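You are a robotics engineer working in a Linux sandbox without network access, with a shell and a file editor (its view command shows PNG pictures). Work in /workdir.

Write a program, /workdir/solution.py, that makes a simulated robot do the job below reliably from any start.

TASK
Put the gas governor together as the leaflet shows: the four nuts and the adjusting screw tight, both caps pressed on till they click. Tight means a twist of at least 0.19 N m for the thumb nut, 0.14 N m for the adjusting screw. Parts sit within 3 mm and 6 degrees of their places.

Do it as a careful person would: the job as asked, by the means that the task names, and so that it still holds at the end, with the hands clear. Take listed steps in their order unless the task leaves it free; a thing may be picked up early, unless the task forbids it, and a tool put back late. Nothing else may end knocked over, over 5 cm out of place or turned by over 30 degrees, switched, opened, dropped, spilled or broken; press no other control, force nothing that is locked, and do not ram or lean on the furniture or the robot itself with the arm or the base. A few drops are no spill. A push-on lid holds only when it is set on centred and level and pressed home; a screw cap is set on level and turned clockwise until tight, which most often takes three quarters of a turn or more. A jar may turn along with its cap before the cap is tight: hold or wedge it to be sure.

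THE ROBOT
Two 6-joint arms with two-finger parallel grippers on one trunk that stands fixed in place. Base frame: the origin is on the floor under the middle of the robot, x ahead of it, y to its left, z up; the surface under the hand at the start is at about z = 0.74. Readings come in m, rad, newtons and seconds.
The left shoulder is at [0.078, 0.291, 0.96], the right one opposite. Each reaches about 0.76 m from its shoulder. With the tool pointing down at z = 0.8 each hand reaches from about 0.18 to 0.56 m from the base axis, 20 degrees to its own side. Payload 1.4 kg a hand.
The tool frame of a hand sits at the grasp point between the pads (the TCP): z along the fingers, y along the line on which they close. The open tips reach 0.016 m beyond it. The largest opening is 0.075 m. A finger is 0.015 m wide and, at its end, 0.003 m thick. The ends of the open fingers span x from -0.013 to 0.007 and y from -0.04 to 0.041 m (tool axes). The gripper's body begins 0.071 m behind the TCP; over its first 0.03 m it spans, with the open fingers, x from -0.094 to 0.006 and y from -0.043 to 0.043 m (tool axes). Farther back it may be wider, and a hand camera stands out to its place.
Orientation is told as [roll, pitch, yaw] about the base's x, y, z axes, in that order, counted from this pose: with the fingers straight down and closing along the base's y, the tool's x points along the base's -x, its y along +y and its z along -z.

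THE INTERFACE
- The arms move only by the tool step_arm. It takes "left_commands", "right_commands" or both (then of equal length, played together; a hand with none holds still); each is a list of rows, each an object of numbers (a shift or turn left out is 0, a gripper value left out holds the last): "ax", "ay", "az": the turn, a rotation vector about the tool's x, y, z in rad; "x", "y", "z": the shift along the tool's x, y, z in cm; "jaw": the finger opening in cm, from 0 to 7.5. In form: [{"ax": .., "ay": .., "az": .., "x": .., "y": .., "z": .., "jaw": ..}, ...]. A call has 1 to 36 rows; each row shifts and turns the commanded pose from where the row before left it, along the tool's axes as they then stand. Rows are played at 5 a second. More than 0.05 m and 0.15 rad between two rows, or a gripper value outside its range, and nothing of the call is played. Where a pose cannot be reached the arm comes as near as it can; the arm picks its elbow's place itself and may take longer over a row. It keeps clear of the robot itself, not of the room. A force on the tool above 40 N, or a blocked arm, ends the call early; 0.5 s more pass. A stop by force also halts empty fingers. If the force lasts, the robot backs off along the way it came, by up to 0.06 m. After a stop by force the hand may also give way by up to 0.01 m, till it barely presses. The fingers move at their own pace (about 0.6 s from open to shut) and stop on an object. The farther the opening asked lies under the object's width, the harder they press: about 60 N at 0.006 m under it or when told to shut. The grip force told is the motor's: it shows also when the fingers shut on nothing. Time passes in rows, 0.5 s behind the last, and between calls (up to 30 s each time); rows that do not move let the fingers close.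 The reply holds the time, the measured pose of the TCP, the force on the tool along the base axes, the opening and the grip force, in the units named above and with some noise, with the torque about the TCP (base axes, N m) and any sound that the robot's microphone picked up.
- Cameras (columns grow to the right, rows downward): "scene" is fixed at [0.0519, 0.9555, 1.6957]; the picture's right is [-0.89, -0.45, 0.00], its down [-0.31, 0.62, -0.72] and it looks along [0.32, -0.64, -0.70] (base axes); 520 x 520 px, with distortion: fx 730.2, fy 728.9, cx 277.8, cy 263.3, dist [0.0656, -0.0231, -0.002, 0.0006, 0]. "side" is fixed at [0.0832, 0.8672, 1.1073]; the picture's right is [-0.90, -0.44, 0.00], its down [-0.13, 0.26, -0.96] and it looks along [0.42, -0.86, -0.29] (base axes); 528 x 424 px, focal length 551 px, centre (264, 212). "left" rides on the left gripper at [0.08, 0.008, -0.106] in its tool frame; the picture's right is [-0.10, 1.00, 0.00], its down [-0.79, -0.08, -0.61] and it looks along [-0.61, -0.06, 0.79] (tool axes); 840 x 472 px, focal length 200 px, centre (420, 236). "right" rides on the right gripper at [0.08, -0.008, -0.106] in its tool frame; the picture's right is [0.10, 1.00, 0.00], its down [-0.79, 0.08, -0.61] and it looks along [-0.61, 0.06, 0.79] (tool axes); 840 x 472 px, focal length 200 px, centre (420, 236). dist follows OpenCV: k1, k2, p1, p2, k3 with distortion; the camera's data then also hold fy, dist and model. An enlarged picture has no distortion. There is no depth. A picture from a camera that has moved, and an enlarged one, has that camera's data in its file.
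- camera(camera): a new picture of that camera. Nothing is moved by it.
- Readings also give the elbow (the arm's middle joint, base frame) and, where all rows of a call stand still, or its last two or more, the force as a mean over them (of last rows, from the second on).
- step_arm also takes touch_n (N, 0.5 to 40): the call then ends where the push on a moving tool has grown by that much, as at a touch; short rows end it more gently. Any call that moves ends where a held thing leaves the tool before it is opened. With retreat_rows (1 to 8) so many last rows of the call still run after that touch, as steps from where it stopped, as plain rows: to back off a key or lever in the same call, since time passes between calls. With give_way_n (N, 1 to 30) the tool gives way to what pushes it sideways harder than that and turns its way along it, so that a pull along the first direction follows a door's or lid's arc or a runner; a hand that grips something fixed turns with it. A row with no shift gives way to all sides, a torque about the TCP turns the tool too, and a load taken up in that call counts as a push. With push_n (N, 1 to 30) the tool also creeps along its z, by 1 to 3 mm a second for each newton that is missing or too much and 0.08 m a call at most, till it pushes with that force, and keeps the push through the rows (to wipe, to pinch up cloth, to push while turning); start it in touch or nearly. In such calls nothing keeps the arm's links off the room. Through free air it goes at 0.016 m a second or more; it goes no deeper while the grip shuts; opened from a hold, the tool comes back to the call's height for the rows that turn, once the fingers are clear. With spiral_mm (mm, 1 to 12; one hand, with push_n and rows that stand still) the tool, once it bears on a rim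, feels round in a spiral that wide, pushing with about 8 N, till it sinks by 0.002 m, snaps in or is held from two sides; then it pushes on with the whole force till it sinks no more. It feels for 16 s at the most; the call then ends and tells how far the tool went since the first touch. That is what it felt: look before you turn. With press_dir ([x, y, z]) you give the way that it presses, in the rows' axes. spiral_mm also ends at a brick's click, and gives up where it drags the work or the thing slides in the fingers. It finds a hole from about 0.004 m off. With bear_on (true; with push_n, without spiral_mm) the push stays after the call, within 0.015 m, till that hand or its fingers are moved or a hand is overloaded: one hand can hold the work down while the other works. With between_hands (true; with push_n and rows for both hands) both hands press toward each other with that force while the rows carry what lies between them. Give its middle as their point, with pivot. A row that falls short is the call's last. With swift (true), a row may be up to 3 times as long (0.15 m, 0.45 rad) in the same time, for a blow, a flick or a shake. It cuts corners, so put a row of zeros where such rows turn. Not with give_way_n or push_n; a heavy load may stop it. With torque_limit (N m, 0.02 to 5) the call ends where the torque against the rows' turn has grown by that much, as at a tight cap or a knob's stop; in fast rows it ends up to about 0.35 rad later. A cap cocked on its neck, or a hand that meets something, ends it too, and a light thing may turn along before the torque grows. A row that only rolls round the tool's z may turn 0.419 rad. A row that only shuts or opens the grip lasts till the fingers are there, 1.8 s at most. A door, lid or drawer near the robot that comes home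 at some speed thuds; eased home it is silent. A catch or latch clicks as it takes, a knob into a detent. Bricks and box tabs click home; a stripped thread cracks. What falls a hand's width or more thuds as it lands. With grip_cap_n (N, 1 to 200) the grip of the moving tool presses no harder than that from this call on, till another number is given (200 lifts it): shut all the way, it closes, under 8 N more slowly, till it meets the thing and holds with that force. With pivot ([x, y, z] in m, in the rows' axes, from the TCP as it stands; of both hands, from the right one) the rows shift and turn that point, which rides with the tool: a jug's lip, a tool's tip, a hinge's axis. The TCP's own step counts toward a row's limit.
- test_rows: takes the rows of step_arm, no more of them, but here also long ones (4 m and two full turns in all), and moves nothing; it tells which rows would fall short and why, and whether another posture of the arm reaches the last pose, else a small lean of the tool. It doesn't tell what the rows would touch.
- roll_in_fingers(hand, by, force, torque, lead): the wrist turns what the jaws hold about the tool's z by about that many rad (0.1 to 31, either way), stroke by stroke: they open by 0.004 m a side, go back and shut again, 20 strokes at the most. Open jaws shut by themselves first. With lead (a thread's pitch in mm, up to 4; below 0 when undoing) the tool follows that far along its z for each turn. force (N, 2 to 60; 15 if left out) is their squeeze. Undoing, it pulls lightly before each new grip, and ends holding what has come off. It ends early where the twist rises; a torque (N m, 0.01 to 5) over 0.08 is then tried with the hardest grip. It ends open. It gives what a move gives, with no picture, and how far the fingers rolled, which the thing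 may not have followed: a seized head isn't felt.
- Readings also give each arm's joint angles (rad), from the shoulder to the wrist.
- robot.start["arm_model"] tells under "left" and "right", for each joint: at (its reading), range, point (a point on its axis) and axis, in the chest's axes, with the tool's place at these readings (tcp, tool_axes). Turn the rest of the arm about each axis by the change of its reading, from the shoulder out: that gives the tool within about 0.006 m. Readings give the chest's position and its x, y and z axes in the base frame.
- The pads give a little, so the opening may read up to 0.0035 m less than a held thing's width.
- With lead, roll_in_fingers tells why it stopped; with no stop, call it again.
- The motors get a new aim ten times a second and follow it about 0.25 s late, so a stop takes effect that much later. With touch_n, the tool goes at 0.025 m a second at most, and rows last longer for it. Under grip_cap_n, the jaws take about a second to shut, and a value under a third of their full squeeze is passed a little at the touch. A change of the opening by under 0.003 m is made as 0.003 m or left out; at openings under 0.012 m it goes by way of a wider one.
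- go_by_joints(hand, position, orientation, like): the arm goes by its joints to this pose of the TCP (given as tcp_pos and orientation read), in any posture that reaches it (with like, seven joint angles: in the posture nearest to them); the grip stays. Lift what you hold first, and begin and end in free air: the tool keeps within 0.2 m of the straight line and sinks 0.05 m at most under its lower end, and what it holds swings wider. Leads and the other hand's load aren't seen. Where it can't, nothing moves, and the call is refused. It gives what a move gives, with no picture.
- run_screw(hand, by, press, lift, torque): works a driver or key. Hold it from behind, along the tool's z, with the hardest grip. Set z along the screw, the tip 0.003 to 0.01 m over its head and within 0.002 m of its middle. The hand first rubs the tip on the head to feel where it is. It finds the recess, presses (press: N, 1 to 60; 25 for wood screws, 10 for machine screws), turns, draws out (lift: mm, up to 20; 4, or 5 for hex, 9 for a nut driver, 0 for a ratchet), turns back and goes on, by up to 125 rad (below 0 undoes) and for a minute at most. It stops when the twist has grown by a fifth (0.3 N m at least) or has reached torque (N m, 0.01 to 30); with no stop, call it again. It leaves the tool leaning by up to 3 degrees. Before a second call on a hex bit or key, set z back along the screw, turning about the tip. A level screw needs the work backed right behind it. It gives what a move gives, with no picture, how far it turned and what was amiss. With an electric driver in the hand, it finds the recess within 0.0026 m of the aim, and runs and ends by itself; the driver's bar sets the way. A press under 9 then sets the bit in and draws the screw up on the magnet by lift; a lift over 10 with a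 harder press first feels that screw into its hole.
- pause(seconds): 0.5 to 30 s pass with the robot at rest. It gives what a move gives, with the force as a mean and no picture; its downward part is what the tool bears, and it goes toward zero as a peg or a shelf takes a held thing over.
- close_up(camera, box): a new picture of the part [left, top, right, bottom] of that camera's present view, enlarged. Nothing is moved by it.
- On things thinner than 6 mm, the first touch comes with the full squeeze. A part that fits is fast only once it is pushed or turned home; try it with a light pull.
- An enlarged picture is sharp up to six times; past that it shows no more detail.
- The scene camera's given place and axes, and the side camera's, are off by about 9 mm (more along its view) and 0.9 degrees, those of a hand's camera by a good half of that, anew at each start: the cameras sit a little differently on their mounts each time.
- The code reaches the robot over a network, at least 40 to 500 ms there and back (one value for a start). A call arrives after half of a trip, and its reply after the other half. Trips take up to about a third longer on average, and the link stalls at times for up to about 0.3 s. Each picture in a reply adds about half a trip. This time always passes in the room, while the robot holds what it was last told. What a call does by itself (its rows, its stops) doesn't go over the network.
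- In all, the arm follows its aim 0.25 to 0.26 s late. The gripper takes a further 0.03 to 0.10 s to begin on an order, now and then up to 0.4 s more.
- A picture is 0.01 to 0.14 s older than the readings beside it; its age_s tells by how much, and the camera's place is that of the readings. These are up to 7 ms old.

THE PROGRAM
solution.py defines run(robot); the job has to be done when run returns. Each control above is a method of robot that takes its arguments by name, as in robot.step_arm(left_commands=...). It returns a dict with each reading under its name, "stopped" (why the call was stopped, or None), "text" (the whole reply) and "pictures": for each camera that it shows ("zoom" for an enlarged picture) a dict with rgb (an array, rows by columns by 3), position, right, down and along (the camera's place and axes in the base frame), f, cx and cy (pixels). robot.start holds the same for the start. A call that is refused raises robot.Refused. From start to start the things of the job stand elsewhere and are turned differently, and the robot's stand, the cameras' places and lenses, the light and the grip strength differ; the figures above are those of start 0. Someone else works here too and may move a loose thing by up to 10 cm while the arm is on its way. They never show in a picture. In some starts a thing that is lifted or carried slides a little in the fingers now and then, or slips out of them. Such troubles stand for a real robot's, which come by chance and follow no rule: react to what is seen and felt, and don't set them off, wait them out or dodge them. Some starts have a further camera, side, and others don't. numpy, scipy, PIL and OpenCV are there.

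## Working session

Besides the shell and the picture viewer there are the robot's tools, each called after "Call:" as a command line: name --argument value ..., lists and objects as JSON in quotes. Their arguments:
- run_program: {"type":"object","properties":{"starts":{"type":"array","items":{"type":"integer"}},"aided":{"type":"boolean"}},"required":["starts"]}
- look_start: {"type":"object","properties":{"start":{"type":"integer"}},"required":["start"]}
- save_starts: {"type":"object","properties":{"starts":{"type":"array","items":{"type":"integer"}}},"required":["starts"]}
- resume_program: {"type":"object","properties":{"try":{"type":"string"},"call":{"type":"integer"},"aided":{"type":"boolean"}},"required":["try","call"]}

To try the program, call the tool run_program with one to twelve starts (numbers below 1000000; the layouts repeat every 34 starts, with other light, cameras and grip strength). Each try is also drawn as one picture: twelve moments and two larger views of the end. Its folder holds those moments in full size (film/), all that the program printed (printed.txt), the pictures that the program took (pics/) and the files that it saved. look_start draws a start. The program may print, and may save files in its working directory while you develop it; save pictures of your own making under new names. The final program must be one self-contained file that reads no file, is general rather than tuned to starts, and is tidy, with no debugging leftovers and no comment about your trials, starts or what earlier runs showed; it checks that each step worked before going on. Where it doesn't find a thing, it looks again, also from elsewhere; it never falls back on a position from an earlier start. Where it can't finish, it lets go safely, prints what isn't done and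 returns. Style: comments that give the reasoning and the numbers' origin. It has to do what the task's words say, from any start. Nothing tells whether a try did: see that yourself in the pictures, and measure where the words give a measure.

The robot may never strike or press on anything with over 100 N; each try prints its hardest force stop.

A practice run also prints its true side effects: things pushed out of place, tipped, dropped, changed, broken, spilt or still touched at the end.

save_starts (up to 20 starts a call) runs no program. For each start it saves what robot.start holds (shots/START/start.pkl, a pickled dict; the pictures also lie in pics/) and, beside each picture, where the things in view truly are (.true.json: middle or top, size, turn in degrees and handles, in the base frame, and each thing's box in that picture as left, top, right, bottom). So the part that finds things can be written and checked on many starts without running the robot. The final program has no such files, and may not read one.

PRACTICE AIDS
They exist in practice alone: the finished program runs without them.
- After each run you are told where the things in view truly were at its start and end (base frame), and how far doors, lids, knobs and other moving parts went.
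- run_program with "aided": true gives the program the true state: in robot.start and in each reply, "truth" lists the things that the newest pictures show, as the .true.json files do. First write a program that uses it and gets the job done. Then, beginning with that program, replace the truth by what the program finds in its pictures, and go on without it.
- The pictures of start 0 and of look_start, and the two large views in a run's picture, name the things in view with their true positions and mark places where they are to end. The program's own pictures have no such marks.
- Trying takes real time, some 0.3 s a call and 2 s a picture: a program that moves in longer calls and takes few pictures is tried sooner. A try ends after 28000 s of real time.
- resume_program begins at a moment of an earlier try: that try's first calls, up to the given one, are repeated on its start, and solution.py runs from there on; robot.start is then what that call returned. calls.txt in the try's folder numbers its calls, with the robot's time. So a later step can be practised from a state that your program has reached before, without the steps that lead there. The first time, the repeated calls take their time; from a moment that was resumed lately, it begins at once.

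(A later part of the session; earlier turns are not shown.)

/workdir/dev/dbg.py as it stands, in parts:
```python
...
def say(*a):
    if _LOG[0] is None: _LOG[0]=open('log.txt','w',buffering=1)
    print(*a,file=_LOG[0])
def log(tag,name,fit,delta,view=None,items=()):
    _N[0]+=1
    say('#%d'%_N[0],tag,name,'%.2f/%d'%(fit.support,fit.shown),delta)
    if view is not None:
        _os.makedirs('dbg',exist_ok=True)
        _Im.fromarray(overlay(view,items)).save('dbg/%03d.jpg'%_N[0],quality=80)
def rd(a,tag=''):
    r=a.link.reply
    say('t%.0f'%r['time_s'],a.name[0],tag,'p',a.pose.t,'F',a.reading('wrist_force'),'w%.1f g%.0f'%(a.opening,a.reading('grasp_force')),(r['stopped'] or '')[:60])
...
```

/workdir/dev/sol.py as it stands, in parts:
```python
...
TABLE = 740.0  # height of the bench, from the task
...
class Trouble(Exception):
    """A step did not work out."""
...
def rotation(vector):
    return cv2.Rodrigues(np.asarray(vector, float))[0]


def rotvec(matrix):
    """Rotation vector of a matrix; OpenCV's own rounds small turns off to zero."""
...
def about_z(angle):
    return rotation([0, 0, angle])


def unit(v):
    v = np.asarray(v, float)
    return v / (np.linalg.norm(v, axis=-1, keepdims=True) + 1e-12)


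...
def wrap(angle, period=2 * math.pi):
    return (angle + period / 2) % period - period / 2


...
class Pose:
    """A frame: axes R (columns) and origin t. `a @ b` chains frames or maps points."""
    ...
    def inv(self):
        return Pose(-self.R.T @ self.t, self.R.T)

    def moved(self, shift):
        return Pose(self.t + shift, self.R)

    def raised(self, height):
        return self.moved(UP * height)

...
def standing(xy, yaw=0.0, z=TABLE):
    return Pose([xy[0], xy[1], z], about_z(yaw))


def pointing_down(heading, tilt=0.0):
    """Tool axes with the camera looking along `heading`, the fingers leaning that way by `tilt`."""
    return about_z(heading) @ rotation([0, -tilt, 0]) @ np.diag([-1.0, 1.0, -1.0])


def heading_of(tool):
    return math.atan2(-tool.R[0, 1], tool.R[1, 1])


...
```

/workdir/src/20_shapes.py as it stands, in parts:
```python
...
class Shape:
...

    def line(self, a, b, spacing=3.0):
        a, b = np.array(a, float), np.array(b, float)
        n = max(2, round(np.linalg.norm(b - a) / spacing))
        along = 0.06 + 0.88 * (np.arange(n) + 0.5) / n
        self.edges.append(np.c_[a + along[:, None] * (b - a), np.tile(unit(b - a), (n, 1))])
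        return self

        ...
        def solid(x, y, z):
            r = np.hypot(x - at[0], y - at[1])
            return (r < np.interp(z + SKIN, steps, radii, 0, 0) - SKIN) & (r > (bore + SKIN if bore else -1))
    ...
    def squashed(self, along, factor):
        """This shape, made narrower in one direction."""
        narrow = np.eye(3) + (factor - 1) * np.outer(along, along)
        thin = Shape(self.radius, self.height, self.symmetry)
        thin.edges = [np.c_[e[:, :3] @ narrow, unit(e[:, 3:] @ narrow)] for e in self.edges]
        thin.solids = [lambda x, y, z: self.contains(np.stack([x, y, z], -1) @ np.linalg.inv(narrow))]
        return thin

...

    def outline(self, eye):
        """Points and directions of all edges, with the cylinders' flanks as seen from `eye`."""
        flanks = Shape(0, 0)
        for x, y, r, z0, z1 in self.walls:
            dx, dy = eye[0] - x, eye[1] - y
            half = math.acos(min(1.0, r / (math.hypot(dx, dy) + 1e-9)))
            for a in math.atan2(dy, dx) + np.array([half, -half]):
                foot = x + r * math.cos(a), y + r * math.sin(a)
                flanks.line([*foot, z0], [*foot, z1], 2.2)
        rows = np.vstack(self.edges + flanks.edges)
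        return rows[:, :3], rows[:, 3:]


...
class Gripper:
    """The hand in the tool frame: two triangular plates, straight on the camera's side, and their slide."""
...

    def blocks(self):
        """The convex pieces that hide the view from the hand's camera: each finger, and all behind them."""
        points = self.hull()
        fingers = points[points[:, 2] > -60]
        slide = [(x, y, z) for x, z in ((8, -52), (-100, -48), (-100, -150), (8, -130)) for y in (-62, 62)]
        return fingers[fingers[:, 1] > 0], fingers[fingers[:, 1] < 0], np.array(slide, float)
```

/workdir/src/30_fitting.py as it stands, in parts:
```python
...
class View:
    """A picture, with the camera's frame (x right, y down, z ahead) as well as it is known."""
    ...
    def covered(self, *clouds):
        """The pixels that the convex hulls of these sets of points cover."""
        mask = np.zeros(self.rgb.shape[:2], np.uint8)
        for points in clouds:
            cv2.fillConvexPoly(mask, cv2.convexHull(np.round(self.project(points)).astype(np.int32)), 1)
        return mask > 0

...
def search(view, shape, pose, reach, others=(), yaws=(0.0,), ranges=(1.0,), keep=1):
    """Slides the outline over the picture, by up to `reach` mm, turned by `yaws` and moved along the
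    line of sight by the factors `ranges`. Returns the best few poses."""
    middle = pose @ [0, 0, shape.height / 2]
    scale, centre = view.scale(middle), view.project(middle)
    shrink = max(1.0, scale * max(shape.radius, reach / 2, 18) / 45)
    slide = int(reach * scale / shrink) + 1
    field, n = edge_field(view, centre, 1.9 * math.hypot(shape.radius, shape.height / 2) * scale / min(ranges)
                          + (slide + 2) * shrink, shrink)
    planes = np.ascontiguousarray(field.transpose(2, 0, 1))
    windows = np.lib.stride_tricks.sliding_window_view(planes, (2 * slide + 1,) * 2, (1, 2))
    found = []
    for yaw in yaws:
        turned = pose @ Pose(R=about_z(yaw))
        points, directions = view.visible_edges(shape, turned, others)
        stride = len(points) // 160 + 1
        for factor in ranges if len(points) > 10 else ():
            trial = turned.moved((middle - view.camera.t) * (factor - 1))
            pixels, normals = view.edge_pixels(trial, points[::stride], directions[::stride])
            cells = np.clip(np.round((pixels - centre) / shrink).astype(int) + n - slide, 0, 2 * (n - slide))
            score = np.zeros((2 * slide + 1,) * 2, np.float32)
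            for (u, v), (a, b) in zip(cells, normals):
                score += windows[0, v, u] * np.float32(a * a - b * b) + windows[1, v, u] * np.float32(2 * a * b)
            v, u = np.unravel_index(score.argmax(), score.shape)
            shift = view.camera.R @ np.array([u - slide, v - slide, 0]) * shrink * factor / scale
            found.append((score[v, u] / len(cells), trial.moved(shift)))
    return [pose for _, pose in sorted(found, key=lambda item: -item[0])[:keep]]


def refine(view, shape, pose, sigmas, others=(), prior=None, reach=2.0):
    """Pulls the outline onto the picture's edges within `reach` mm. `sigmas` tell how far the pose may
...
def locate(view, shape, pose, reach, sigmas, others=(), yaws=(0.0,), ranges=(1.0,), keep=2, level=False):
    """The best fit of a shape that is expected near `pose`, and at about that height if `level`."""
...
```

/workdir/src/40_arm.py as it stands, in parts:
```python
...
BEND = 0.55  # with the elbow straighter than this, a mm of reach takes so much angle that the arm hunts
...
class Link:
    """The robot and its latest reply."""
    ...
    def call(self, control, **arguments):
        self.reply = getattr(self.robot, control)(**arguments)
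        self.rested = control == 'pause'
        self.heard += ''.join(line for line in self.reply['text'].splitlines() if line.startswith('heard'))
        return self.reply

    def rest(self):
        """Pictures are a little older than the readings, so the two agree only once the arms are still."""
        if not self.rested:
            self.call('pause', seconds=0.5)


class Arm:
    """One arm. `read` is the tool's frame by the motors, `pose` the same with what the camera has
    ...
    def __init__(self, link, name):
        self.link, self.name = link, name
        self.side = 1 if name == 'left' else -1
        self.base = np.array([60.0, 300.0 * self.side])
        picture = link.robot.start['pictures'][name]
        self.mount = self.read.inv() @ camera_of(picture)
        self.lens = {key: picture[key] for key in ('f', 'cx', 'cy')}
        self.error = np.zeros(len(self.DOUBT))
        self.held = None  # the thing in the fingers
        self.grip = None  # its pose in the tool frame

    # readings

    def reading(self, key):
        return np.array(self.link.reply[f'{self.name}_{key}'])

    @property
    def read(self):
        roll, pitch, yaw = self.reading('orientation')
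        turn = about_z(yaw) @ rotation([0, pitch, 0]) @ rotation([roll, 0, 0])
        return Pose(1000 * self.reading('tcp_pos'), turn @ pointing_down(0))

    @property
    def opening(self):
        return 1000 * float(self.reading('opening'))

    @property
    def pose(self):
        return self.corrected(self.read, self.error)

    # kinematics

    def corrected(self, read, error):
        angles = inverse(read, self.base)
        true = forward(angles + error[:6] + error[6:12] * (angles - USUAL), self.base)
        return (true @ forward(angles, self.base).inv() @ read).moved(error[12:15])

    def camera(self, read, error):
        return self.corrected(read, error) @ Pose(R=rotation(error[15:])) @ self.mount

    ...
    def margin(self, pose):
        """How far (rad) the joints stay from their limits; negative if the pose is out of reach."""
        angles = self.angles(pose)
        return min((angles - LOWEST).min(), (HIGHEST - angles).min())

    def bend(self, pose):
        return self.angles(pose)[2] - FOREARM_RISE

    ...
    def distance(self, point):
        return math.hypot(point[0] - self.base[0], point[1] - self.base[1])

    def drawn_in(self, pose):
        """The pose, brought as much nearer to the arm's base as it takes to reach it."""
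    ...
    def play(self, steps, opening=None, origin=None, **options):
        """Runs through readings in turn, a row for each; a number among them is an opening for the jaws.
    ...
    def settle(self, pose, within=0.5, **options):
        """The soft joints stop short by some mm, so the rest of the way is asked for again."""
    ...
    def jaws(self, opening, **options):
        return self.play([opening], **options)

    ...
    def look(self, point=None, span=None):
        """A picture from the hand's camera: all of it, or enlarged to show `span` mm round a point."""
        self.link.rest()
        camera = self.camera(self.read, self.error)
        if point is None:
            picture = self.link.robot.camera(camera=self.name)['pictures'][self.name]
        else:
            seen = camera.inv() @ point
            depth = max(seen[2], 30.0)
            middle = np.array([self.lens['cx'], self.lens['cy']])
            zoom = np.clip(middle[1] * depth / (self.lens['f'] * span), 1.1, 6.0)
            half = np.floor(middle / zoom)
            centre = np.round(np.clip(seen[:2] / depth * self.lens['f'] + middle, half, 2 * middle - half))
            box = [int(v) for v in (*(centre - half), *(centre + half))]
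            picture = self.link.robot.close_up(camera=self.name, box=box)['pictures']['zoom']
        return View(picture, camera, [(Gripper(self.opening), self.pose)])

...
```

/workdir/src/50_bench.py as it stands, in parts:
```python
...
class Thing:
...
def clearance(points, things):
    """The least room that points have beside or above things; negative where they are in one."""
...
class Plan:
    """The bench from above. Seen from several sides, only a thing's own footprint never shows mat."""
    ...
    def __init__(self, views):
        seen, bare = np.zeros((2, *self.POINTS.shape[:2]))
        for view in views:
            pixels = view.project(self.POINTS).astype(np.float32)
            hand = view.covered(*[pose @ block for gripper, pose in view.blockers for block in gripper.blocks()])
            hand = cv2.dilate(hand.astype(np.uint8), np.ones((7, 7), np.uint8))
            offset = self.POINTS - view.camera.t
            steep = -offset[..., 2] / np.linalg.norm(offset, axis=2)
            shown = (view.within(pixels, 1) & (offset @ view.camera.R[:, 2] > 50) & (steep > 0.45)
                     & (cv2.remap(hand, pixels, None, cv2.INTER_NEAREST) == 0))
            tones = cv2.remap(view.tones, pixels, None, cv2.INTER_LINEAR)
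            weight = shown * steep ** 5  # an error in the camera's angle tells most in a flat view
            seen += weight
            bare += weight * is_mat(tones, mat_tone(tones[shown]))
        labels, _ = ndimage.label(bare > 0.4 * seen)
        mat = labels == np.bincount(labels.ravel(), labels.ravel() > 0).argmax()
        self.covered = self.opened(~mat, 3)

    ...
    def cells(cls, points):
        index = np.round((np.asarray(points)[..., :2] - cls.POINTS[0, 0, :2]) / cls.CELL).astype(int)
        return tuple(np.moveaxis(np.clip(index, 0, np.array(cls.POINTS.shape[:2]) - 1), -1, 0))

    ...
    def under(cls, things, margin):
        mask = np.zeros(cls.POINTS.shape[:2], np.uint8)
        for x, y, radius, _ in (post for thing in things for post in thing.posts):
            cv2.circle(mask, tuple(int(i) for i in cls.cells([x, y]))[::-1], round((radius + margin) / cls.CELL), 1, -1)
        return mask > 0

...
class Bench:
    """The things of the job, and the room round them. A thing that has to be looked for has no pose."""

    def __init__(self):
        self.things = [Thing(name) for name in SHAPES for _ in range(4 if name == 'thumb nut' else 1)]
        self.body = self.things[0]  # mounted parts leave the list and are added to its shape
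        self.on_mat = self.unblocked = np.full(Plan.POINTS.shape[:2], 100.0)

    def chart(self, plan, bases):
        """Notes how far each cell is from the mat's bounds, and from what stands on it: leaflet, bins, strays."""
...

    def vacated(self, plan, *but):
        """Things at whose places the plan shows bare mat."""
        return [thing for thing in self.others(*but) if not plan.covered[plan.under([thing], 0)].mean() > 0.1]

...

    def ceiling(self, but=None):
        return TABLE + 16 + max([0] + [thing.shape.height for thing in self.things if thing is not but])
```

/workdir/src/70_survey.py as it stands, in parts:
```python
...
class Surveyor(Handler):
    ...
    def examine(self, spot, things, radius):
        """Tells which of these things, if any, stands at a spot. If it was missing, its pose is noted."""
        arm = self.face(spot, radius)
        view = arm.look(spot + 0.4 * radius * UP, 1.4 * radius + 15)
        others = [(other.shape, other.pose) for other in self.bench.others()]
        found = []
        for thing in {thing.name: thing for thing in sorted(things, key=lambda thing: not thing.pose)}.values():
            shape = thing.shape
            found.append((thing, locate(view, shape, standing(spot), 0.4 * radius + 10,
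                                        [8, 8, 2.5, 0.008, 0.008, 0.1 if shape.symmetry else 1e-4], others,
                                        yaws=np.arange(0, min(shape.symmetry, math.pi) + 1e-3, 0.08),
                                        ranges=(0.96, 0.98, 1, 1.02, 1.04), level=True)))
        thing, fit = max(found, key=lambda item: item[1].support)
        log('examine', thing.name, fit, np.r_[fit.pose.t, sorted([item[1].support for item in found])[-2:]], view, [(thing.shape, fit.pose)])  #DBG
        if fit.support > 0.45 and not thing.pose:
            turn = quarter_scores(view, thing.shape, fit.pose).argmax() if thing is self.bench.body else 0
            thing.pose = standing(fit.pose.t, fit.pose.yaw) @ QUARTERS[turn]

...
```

View /workdir/view/a.png

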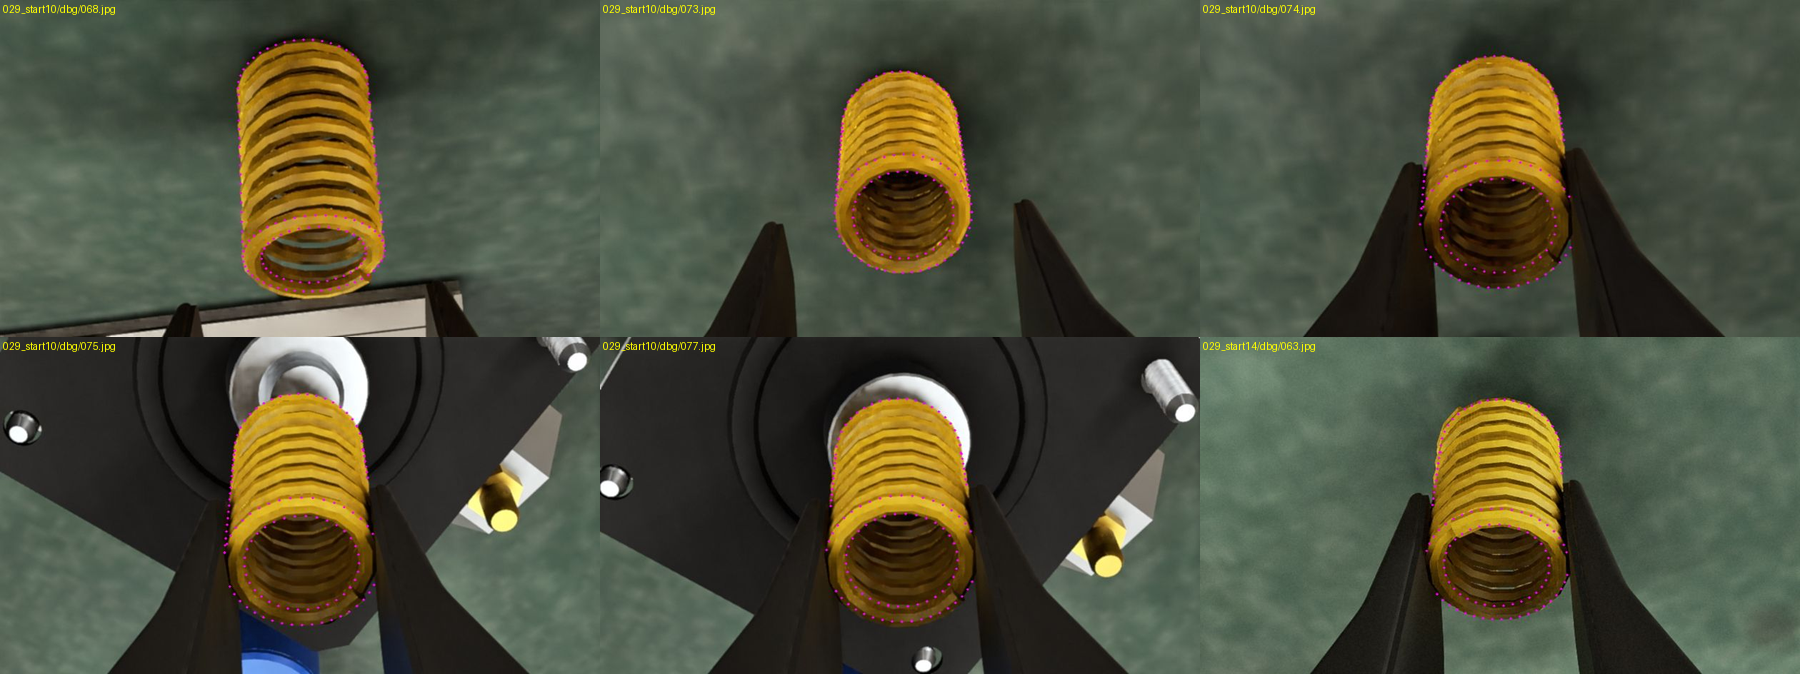

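```bash
cd /workdir && cp -r src /tmp/src_029 && python3 - <<'E'
import re
def sub(f,a,b,n=1):
    s=open(f).read(); assert s.count(a)>=1,(f,a); open(f,'w').write(s.replace(a,b) if n==0 else s.replace(a,b,n))
f='src/20_shapes.py'
sub(f,"    def outline(self, eye):\n        \"\"\"Points and directions",'''    def blocks(self):
        """Points whose convex hull wraps it."""
        return [np.vstack(self.edges)[:, :3]]

    def outline(self, eye):
        """Points and directions''')
f='src/40_arm.py'
sub(f,"        self.reply = getattr(self.robot, control)(**arguments)\n",'''        try:
            self.reply = getattr(self.robot, control)(**arguments)
        except self.robot.Refused as refusal:
            raise Trouble(f'a move was refused ({refusal})') from refusal
''')
sub(f,"        self.held = None  # the thing in the fingers\n        self.grip = None  # its pose in the tool frame\n","        self.grasp = None  # how the fingers hold a thing, if they do\n")
sub(f,"    # kinematics\n",'''    @property
    def held(self):
        return self.grasp and self.grasp.thing

    # kinematics
''')
sub(f,"        return View(picture, camera, [(Gripper(self.opening), self.pose)])",
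'''        load = [(self.held.shape, self.pose @ self.grasp.grip)] if self.grasp else []
        return View(picture, camera, [(Gripper(self.opening), self.pose)] + load)''')
f='src/50_bench.py'
sub(f,"for gripper, pose in view.blockers for block in gripper.blocks()","for solid, pose in view.blockers for block in solid.blocks()")
sub(f,'''    """The things of the job, and the room round them. A thing that has to be looked for has no pose."""''',
'''    """The things that stand on the bench, and the room round them. One that has to be looked for has no pose."""''')
sub(f,"  # mounted parts leave the list and are added to its shape","  # mounted parts are added to its shape")
sub(f,'''    def vacated(self, plan, *but):
        """Things at whose places the plan shows bare mat."""
        return [thing for thing in self.others(*but) if not plan.covered[plan.under([thing], 0)].mean() > 0.1]''',
'''    def vacated(self, plan):
        """Things at whose places the plan shows bare mat; far from the camera, it may be 10 mm off."""
        return [thing for thing in self.others() if plan.covered[plan.under([thing], 10)].mean() < 0.05]''')
sub(f,'''    def ceiling(self, but=None):
        return TABLE + 16 + max([0] + [thing.shape.height for thing in self.things if thing is not but])''',
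'''    def ceiling(self):
        """A height that clears all things by 16 mm."""
        return 16 + max((thing.pose.t[2] if thing.pose else TABLE) + thing.shape.height for thing in self.things)''')
E
cat > src/60_handling.py <<'E'


# ---------------------------------------------------------------- picking up and setting down

class Lost(Trouble):
    """A thing is not where it was thought to be. Its pose is dropped, so that it is looked for."""

    def __init__(self, thing, how='is not where it was'):
        super().__init__(f'the {thing.name} {how}')
        thing.pose = None


# For each part: its width where it is gripped, the height of the fingertips over its foot, and the
# squeeze (N). The tips stay just above any shoulder, and high enough to clear the governor.
HOLDS = {
    'body': (33.8, 27.0, 200), 'filter ring': (36.0, 25.0, 25), 'valve spindle': (8.0, 35.5, 40),
    'diaphragm': (26.8, 5.0, 4), 'spring': (24.0, 22.0, 25), 'spring button': (26.0, 5.5, 25),
    'cover': (36.0, 36.0, 200), 'thumb nut': (24.0, 4.0, 30), 'adjusting screw': (24.0, 13.5, 30),
    'dust cap': (43.0, 11.0, 25), 'test point cap': (15.0, 7.0, 25),
}
RUBBER = 'diaphragm'  # the whole of it narrows in a grip, by about 1 mm for each newton
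BEAM = 172.0  # the beam that carries the arms ends just short of this x
TILTS = np.radians([0, 12, 22, 30, 37, 43, 48])  # beyond the last one the camera meets the bench


class Grasp:
    """A way to hold a thing; `grip` is the thing's pose in the tool frame. The body is wider than the jaws
    open, so it is taken by the wall between its bore and a side, or the end of a port."""

    def __init__(self, arm, thing, heading, tilt, side=0):
        self.arm, self.thing, self.tilt = arm, thing, tilt
        self.width, tip, self.squeeze = HOLDS[thing.name]
        self.rise = thing.shape.height - tip + 14
        # The part's axis crosses the pads 5 mm behind their tips, whose lower corner is at `tip`.
        spot = thing.pose @ [0, 0, tip + 5 * math.cos(tilt) + 6 * math.sin(tilt)]
        if side:
            # The inner finger's edges meet the bore 16.2 mm from its axis, if their middle is abreast of it.
            self.width += 23.9 * math.sin(heading - thing.pose.yaw) ** 2
            spot += about_z(heading) @ [8 * tilt - 4.5, side * (16.2 + self.width / 2), 0]
        axes = pointing_down(heading, tilt)
        self.grip = Pose(spot - axes @ [0, 0, Gripper.TIP - 5], axes).inv() @ thing.pose
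        self.opening = self.width + 12
        self.room = self.score = None

    def pose(self, place=None):
        """The tool's pose with the thing at a place, or else where it stands."""
        return (place or self.thing.pose) @ self.grip.inv()


class Handler:
    def __init__(self, robot):
        self.link = Link(robot)
        self.arms = [Arm(self.link, 'left'), Arm(self.link, 'right')]
        self.bench = Bench()
        self.reserved = []  # stand-ins for places that have to stay free
        self.active = None  # the arm that is out over the bench

    # moving about

    def move(self, arm, pose, **options):
        if arm.held is self.bench.body:
            options.setdefault('stride', 12)  # it is near the arm's payload
        if arm.line(pose, **options)['stopped']:
            self.feel(arm)
            raise Trouble(f'the {arm.name} arm was stopped on its way')

    def feel(self, arm):
        """Checks by the jaws' opening that a held thing is still between them."""
        self.link.rest()
        grasp = arm.grasp
        if grasp and not -3 < grasp.width - arm.opening < max(3.5, 0.35 * grasp.width):
            arm.grasp = None
            self.bench.things.append(grasp.thing)
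            raise Lost(grasp.thing, 'is not in the fingers')

    def above(self, arm, pose):
        """The pose lifted until the fingers and their load clear everything on the bench."""
        lowest = (pose @ [0, 0, Gripper.TIP])[2] - 5
        if arm.grasp:
            load = pose @ arm.grasp.grip
            lowest = min(lowest, load.t[2] - arm.held.shape.radius * math.sin(load.lean))
        return arm.drawn_in(pose.raised(max(0.0, self.bench.ceiling() - lowest)))

    def travel(self, arm, goal, opening=None):
        """Goes up, across and down, after getting the other arm out of the way. Empty jaws open meanwhile."""
        if self.active not in (None, arm):
            self.park(self.active)
        self.active, opening = arm, None if arm.grasp else opening
        for leg, pose in enumerate([self.above(arm, arm.pose), self.above(arm, goal), goal]):
            step = arm.pose.inv() @ pose
            if np.linalg.norm(step.t) > 4 or np.linalg.norm(rotvec(step.R)) > 0.03:
                self.move(arm, pose, opening=opening if leg else None)
        if opening is not None and abs(arm.opening - opening) > 2:
            arm.jaws(opening)

    def park(self, arm):
        self.active = None
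        self.travel(arm, self.above(arm, Pose([250, 430 * arm.side, 950], pointing_down(0.6 * arm.side))))
        self.active = None

    def room(self, arm, pose, opening, rise, things, bend=BEND):
        """The least room that the hand has at a pose and on its way there from above; negative if
        a joint comes within 2 degrees of its limit, or the elbow is bent by less than `bend`."""
        hover = pose.raised(rise)
        if min(arm.margin(pose), arm.margin(hover)) < 0.035 or min(arm.bend(pose), arm.bend(hover)) < bend:
            return -100.0
        hull = Gripper(opening).hull()
        points, top = pose @ hull, self.above(arm, hover)
        path = np.vstack([points, hover.moved((top.t - hover.t) / 2) @ hull, hover @ hull])
        camera = points[hull[:, 0] > 40]
        return min(clearance(path, things), camera[:, 2].min() - TABLE, points[:, 0].min() - BEAM,
                   self.bench.room(points))

    def grasps(self, thing, arms, tilts, things, bend=BEND):
        """All ways to take a thing that leave the hand 3 mm of room, the best first."""
        found = []
        for arm in arms:
            bearing = arm.bearing(thing.pose.t)
            ways = [(bearing + turn, 0) for turn in np.radians(np.arange(-105, 106, 15))]
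            if thing.name == 'body':
                ways = [(thing.pose.yaw + k * math.pi / 2, side) for k in range(4) for side in (1, -1)]
            for heading, side in ways:
                for tilt in tilts if arm.distance(thing.pose.t) < 740 else ():
                    grasp = Grasp(arm, thing, heading, tilt, side)
                    pose = grasp.pose()
                    grasp.room = self.room(arm, pose, grasp.opening, grasp.rise, things, bend)
                    if grasp.room > 3:
                        grasp.score = (min(grasp.room, 14) + 40 * min(arm.margin(pose), 0.12)
                                       + 25 * min(arm.bend(pose), 0.8) - 12 * tilt - 1.5 * abs(wrap(heading - bearing)))
                        found.append(grasp)
        return sorted(found, key=lambda grasp: -grasp.score)

    # seeing; a right fit finds half of an outline or more, a wrong one under a third

    def observe(self, arm, thing, reach=20.0):
        """Measures a standing thing afresh, and returns how far it was off. Its height is left free, as
        the arm is a few mm off in that too. A poor fit is followed by a wider search."""
        shape, fits = thing.shape, []
        others = [(other.shape, other.pose) for other in self.bench.others(thing)]
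        for reach, turn in ((reach, 0.05), (32, 0.4)):
            view = arm.look(thing.pose @ [0, 0, shape.height / 2], shape.size + reach / 2)
            fits.append(locate(view, shape, thing.pose, reach, [5, 5, 2, 0.006, 0.006, shape.yaw_doubt], others,
                               yaws=shape.yaws(turn), ranges=(0.975, 1, 1.025), level=True))
            log('observe', thing.name, fits[-1], fits[-1].pose.t - thing.pose.t, view, [(shape, fits[-1].pose, others)])  #DBG
            if fits[-1].support > 0.43:
                break
        fit, before = max(fits, key=lambda fit: fit.support), thing.pose
        if fit.support < 0.35:
            raise Lost(thing)
        thing.pose = Pose(fit.pose.t, about_z(fit.pose.yaw - before.yaw) @ before.R)
        return np.linalg.norm(thing.pose.t - before.t)

    def glance(self, arm):
        """Before the hand goes down: a thing nearby that has left its place may now be in the way."""
        for thing in self.bench.vacated(Plan([arm.look()])):
            if np.linalg.norm(thing.pose.t[:2] - arm.pose.t[:2]) < 200:
                raise Lost(thing)

    def inspect(self, arm):
        """Measures how the held thing lies in the fingers, and returns whether it showed there. It may
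        have slid along the pads, or swung round the line on which they close."""
        self.feel(arm)
        grasp, shape = arm.grasp, arm.held.shape
        if arm.held.name == RUBBER:
            shape = shape.squashed(unit(grasp.grip.R[1] * [1, 1, 0]), min(1.0, (arm.opening + 0.2) / grasp.width))
        expected, pads = arm.pose @ grasp.grip, arm.pose @ Pose([0, 0, Gripper.TIP - 5])
        view = arm.look(expected @ [0, 0, shape.height / 2], shape.size + 5)
        view.blockers.pop()
        sigmas = [1.5, 1.5, 1.0, 0.03, 0.03, shape.yaw_doubt]
        fit = locate(view, shape, expected, 3, sigmas, yaws=shape.yaws(0.05))
        fit = refine(view, shape, fit.pose, sigmas, prior=expected, reach=1.0)
        for swing in np.arange(-0.36, 0.37, 0.09) if fit.support < 0.55 else ():
            start = pads @ Pose(R=rotation([0, swing, 0])) @ pads.inv() @ expected
            other = locate(view, shape, start, 10, [3, 3, 3, 0.08, 0.08, shape.yaw_doubt], yaws=shape.yaws(0.1),
                           ranges=(0.95, 0.975, 1, 1.025, 1.05), keep=1)
            if other.support > fit.support + (0.08 if fit.pose is expected else 0):
                fit = other
        seen = arm.pose.inv() @ fit.pose
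        log('inspect', arm.held.name, fit, np.r_[seen.t - grasp.grip.t, np.degrees(rotvec(seen.R @ grasp.grip.R.T))], view, [(shape, fit.pose)])  #DBG
        if fit.support > 0.35:
            grasp.grip = seen
        return fit.support > 0.35

    # taking and leaving

    def lower(self, arm, pose, force, stride=1.5):
        """Sinks slowly toward a pose until something bears `force`. Returns how far above it the tool ends.
        The joints' friction can pass for a touch, so one counts only if the next try gets no farther."""
        for _ in range(6):
            before = arm.pose.t[2]
            stopped = arm.line(pose, stride=stride, touch_n=force)['stopped']
            rd(arm, 'lower')  #DBG
            if arm.pose.t[2] < pose.t[2] + 1 or arm.pose.t[2] > before - (0.8 if stopped else 0.1):
                break
        return arm.pose.t[2] - pose.t[2]

    def pick(self, grasp):
        arm, thing = grasp.arm, grasp.thing
        self.travel(arm, self.above(arm, grasp.pose().raised(grasp.rise)), grasp.opening)
        self.glance(arm)
        self.move(arm, grasp.pose().raised(grasp.rise))
        if self.observe(arm, thing) > 12:
            raise Trouble(f'the {thing.name} has moved')
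        arm.settle(grasp.pose().raised(grasp.rise - 8), 0.8)
        if self.observe(arm, thing, 6) > 5:
            raise Trouble(f'the {thing.name} has moved')
        if self.lower(arm, grasp.pose(), 8, stride=4) > 3:
            self.move(arm, arm.pose.raised(grasp.rise))
            raise Lost(thing, 'or something near it stopped the fingers')
        arm.settle(grasp.pose(), 0.8, stride=4, touch_n=10)
        # Any narrower, and the rubber would fall between the studs.
        arm.play([grasp.width - 3.3 if thing.name == RUBBER else 0] + [arm.read] * 4, grip_cap_n=grasp.squeeze)
        rd(arm, 'shut')  #DBG
        arm.grasp, grasp.grip = grasp, arm.pose.inv() @ thing.pose
        self.bench.things.remove(thing)
        self.move(arm, arm.pose.raised(12), stride=4)
        self.inspect(arm)

    def release(self, arm, gap=4.0):
        """Opens a little and draws the fingers straight up, clear of the thing."""
        grasp, arm.grasp = arm.grasp, None
        arm.jaws(max(grasp.width + 2 * gap, 15))
        self.move(arm, arm.drawn_in(arm.pose.raised(grasp.rise)), stride=8)

    def set_down(self, arm, place):
        grasp, thing = arm.grasp, arm.held
        self.travel(arm, self.above(arm, grasp.pose(place)))
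        self.glance(arm)
        self.inspect(arm)
        self.move(arm, grasp.pose(place).raised(14))
        arm.settle(grasp.pose(place).raised(8), 1.5)
        self.lower(arm, grasp.pose(place).raised(-12), 9 if thing is self.bench.body else 4)
        load = arm.pose @ grasp.grip
        thing.pose = standing(load.t, load.yaw)
        self.bench.things.append(thing)
        self.release(arm)
        self.observe(arm, thing)

    def free_place(self, grasp, takers, strict):
        """Where a thing, held in this way, can be set down: best, or if `strict` only, where one of
        `takers` gets it from above, some 350 mm from its base. None if there is no place."""
        arm, thing = grasp.arm, grasp.thing
        things = self.bench.others(thing) + self.reserved
        posts = np.vstack([other.posts for other in things] + [np.zeros(4)])
        spots = np.mgrid[245:640:15, -560:560:15].reshape(2, -1).T.astype(float)
        free = (np.linalg.norm(spots[:, None] - posts[:, :2], axis=2) - posts[:, 2]).min(1)
        free = np.minimum(free, self.bench.on_mat[Plan.cells(spots)]) - thing.shape.radius
        reach = np.min([abs(np.linalg.norm(spots - taker.base, axis=1) - 355) for taker in takers], 0)
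        stretch = np.linalg.norm(spots - arm.base, axis=1) - 450
        cost = (4 * np.maximum(45 - free, 0) + 3 * np.maximum(reach - 70, 0) + 3 * np.maximum(stretch, 0)
                + 0.2 * np.linalg.norm(spots - thing.pose.t[:2], axis=1))
        good = (free > 16) & (stretch < 170) & (reach < (125 if strict else 250))
        for spot in spots[good][np.argsort(cost[good])][:250]:
            for turn in (0, 0.4, -0.4, 0.8, -0.8, 1.3, -1.3):
                place = standing(spot, arm.bearing(spot) + turn - heading_of(grasp.grip.inv()))
                if self.room(arm, grasp.pose(place), grasp.width + 8, grasp.rise, things) > 7:
                    # The place is only known to some mm, so the taker needs room to spare.
                    if not strict or any(way.room > 8 for way in
                                         self.grasps(Thing(thing.name, place), takers, TILTS[:1], things, BEND + 0.15)):
                        return place
                    break
        return None

    def shift(self, thing, takers, strict):
        """Brings a thing to a free place, with the hand tilted if need be. Returns whether there was a way."""
        grasps = self.grasps(thing, self.arms, TILTS, self.bench.others(thing), 0.0)
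        for grasp in sorted({(grasp.arm, grasp.tilt): grasp for grasp in reversed(grasps)}.values(),
                            key=lambda grasp: -grasp.score):
            place = self.free_place(grasp, takers, strict)
            if place:
                say('shift', thing.name, thing.pose.t[:2], place.t[:2], grasp.arm.name, round(math.degrees(grasp.tilt)))  #DBG
                self.pick(grasp)
                self.set_down(grasp.arm, place)
                return True
        return False

    def free(self, thing):
        """Moves a neighbour that keeps the hands from a thing. Returns whether there was one."""
        near = [other for other in self.bench.others(thing, self.bench.body)
                if np.linalg.norm(other.pose.t - thing.pose.t) < 160 + other.shape.radius]
        self.reserved.append(Thing('cover', thing.pose))
        try:
            return any(self.grasps(thing, self.arms, TILTS, self.bench.others(thing, other), 0.0)
                       and self.shift(other, self.arms, False) for other in near)
        finally:
            self.reserved.pop()

    def fetch(self, thing, takers):
        """Returns the one of `takers` that then holds the thing from straight above. A part that is
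        stuck on the governor is first stood on the bench, where it comes to lie level."""
        for _ in range(4):
            grasps = self.grasps(thing, takers, TILTS[:1], self.bench.others(thing))
            if grasps and thing.pose.t[2] < TABLE + 20:
                self.pick(grasps[0])
                return grasps[0].arm
            if not (self.shift(thing, takers, True) or self.shift(thing, takers, False) or self.free(thing)):
                break
        raise Trouble(f'the {thing.name} could not be brought within reach')

    def empty_hands(self):
        for arm in self.arms:
            if arm.grasp:
                self.set_down(arm, self.free_place(arm.grasp, [arm], False) or arm.held.pose)
E
python3 - <<'E'
def sub(f,a,b,n=1):
    s=open(f).read(); assert s.count(a)>=1,(f,a); open(f,'w').write(s.replace(a,b) if n==0 else s.replace(a,b,n))
f='/workdir/src/20_shapes.py'
sub(f,"    def line(self, a, b, spacing=3.0):",'''    @property
    def size(self):
        """Radius of the ball round its middle that holds it."""
        return math.hypot(self.radius, self.height / 2)

    @property
    def yaw_doubt(self):
        return 0.1 if self.symmetry else 1e-4

    def yaws(self, turn, step=0.05):
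        """The turns worth trying, up to `turn` either way."""
        return np.arange(-turn, turn + step / 2, step) if self.symmetry else [0.0]

    def line(self, a, b, spacing=3.0):''')
f='/workdir/src/30_fitting.py'
sub(f,"1.9 * math.hypot(shape.radius, shape.height / 2) * scale / min(ranges)\n                          + (slide + 2) * shrink, shrink)","1.9 * shape.size * scale / min(ranges) + (slide + 2) * shrink, shrink)")
f='/workdir/src/60_handling.py'
sub(f,'''        for swing in np.arange(-0.36, 0.37, 0.09) if fit.support < 0.55 else ():
            start = pads @ Pose(R=rotation([0, swing, 0])) @ pads.inv() @ expected
            other = locate(view, shape, start, 10, [3, 3, 3, 0.08, 0.08, shape.yaw_doubt], yaws=shape.yaws(0.1),
                           ranges=(0.95, 0.975, 1, 1.025, 1.05), keep=1)
            if other.support > fit.support + (0.08 if fit.pose is expected else 0):
                fit = other
''','''        if fit.support < 0.55:
            others = [locate(view, shape, pads @ Pose(R=rotation([0, swing, 0])) @ pads.inv() @ expected, 10,
                             [3, 3, 3, 0.08, 0.08, shape.yaw_doubt], yaws=shape.yaws(0.1),
                             ranges=(0.95, 0.975, 1, 1.025, 1.05), keep=1) for swing in np.arange(-4, 5) * 0.09]
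            # The best of many tries always gains a little, so it has to gain more than that.
            fit = max([fit] + others, key=lambda other: other.support + 0.1 * (other is fit))
''')
f='/workdir/src/70_survey.py'
sub(f,"0.1 if shape.symmetry else 1e-4], others,\n                                        yaws=np.arange(0, min(shape.symmetry, math.pi) + 1e-3, 0.08),","shape.yaw_doubt], others,\n                                        yaws=shape.yaws(min(shape.symmetry, math.pi) / 2, 0.08),")
E
grep -n "size = math.hypot" src/30_fitting.py
```

```text
58:            size = math.hypot(solid.radius, solid.height / 2)
```

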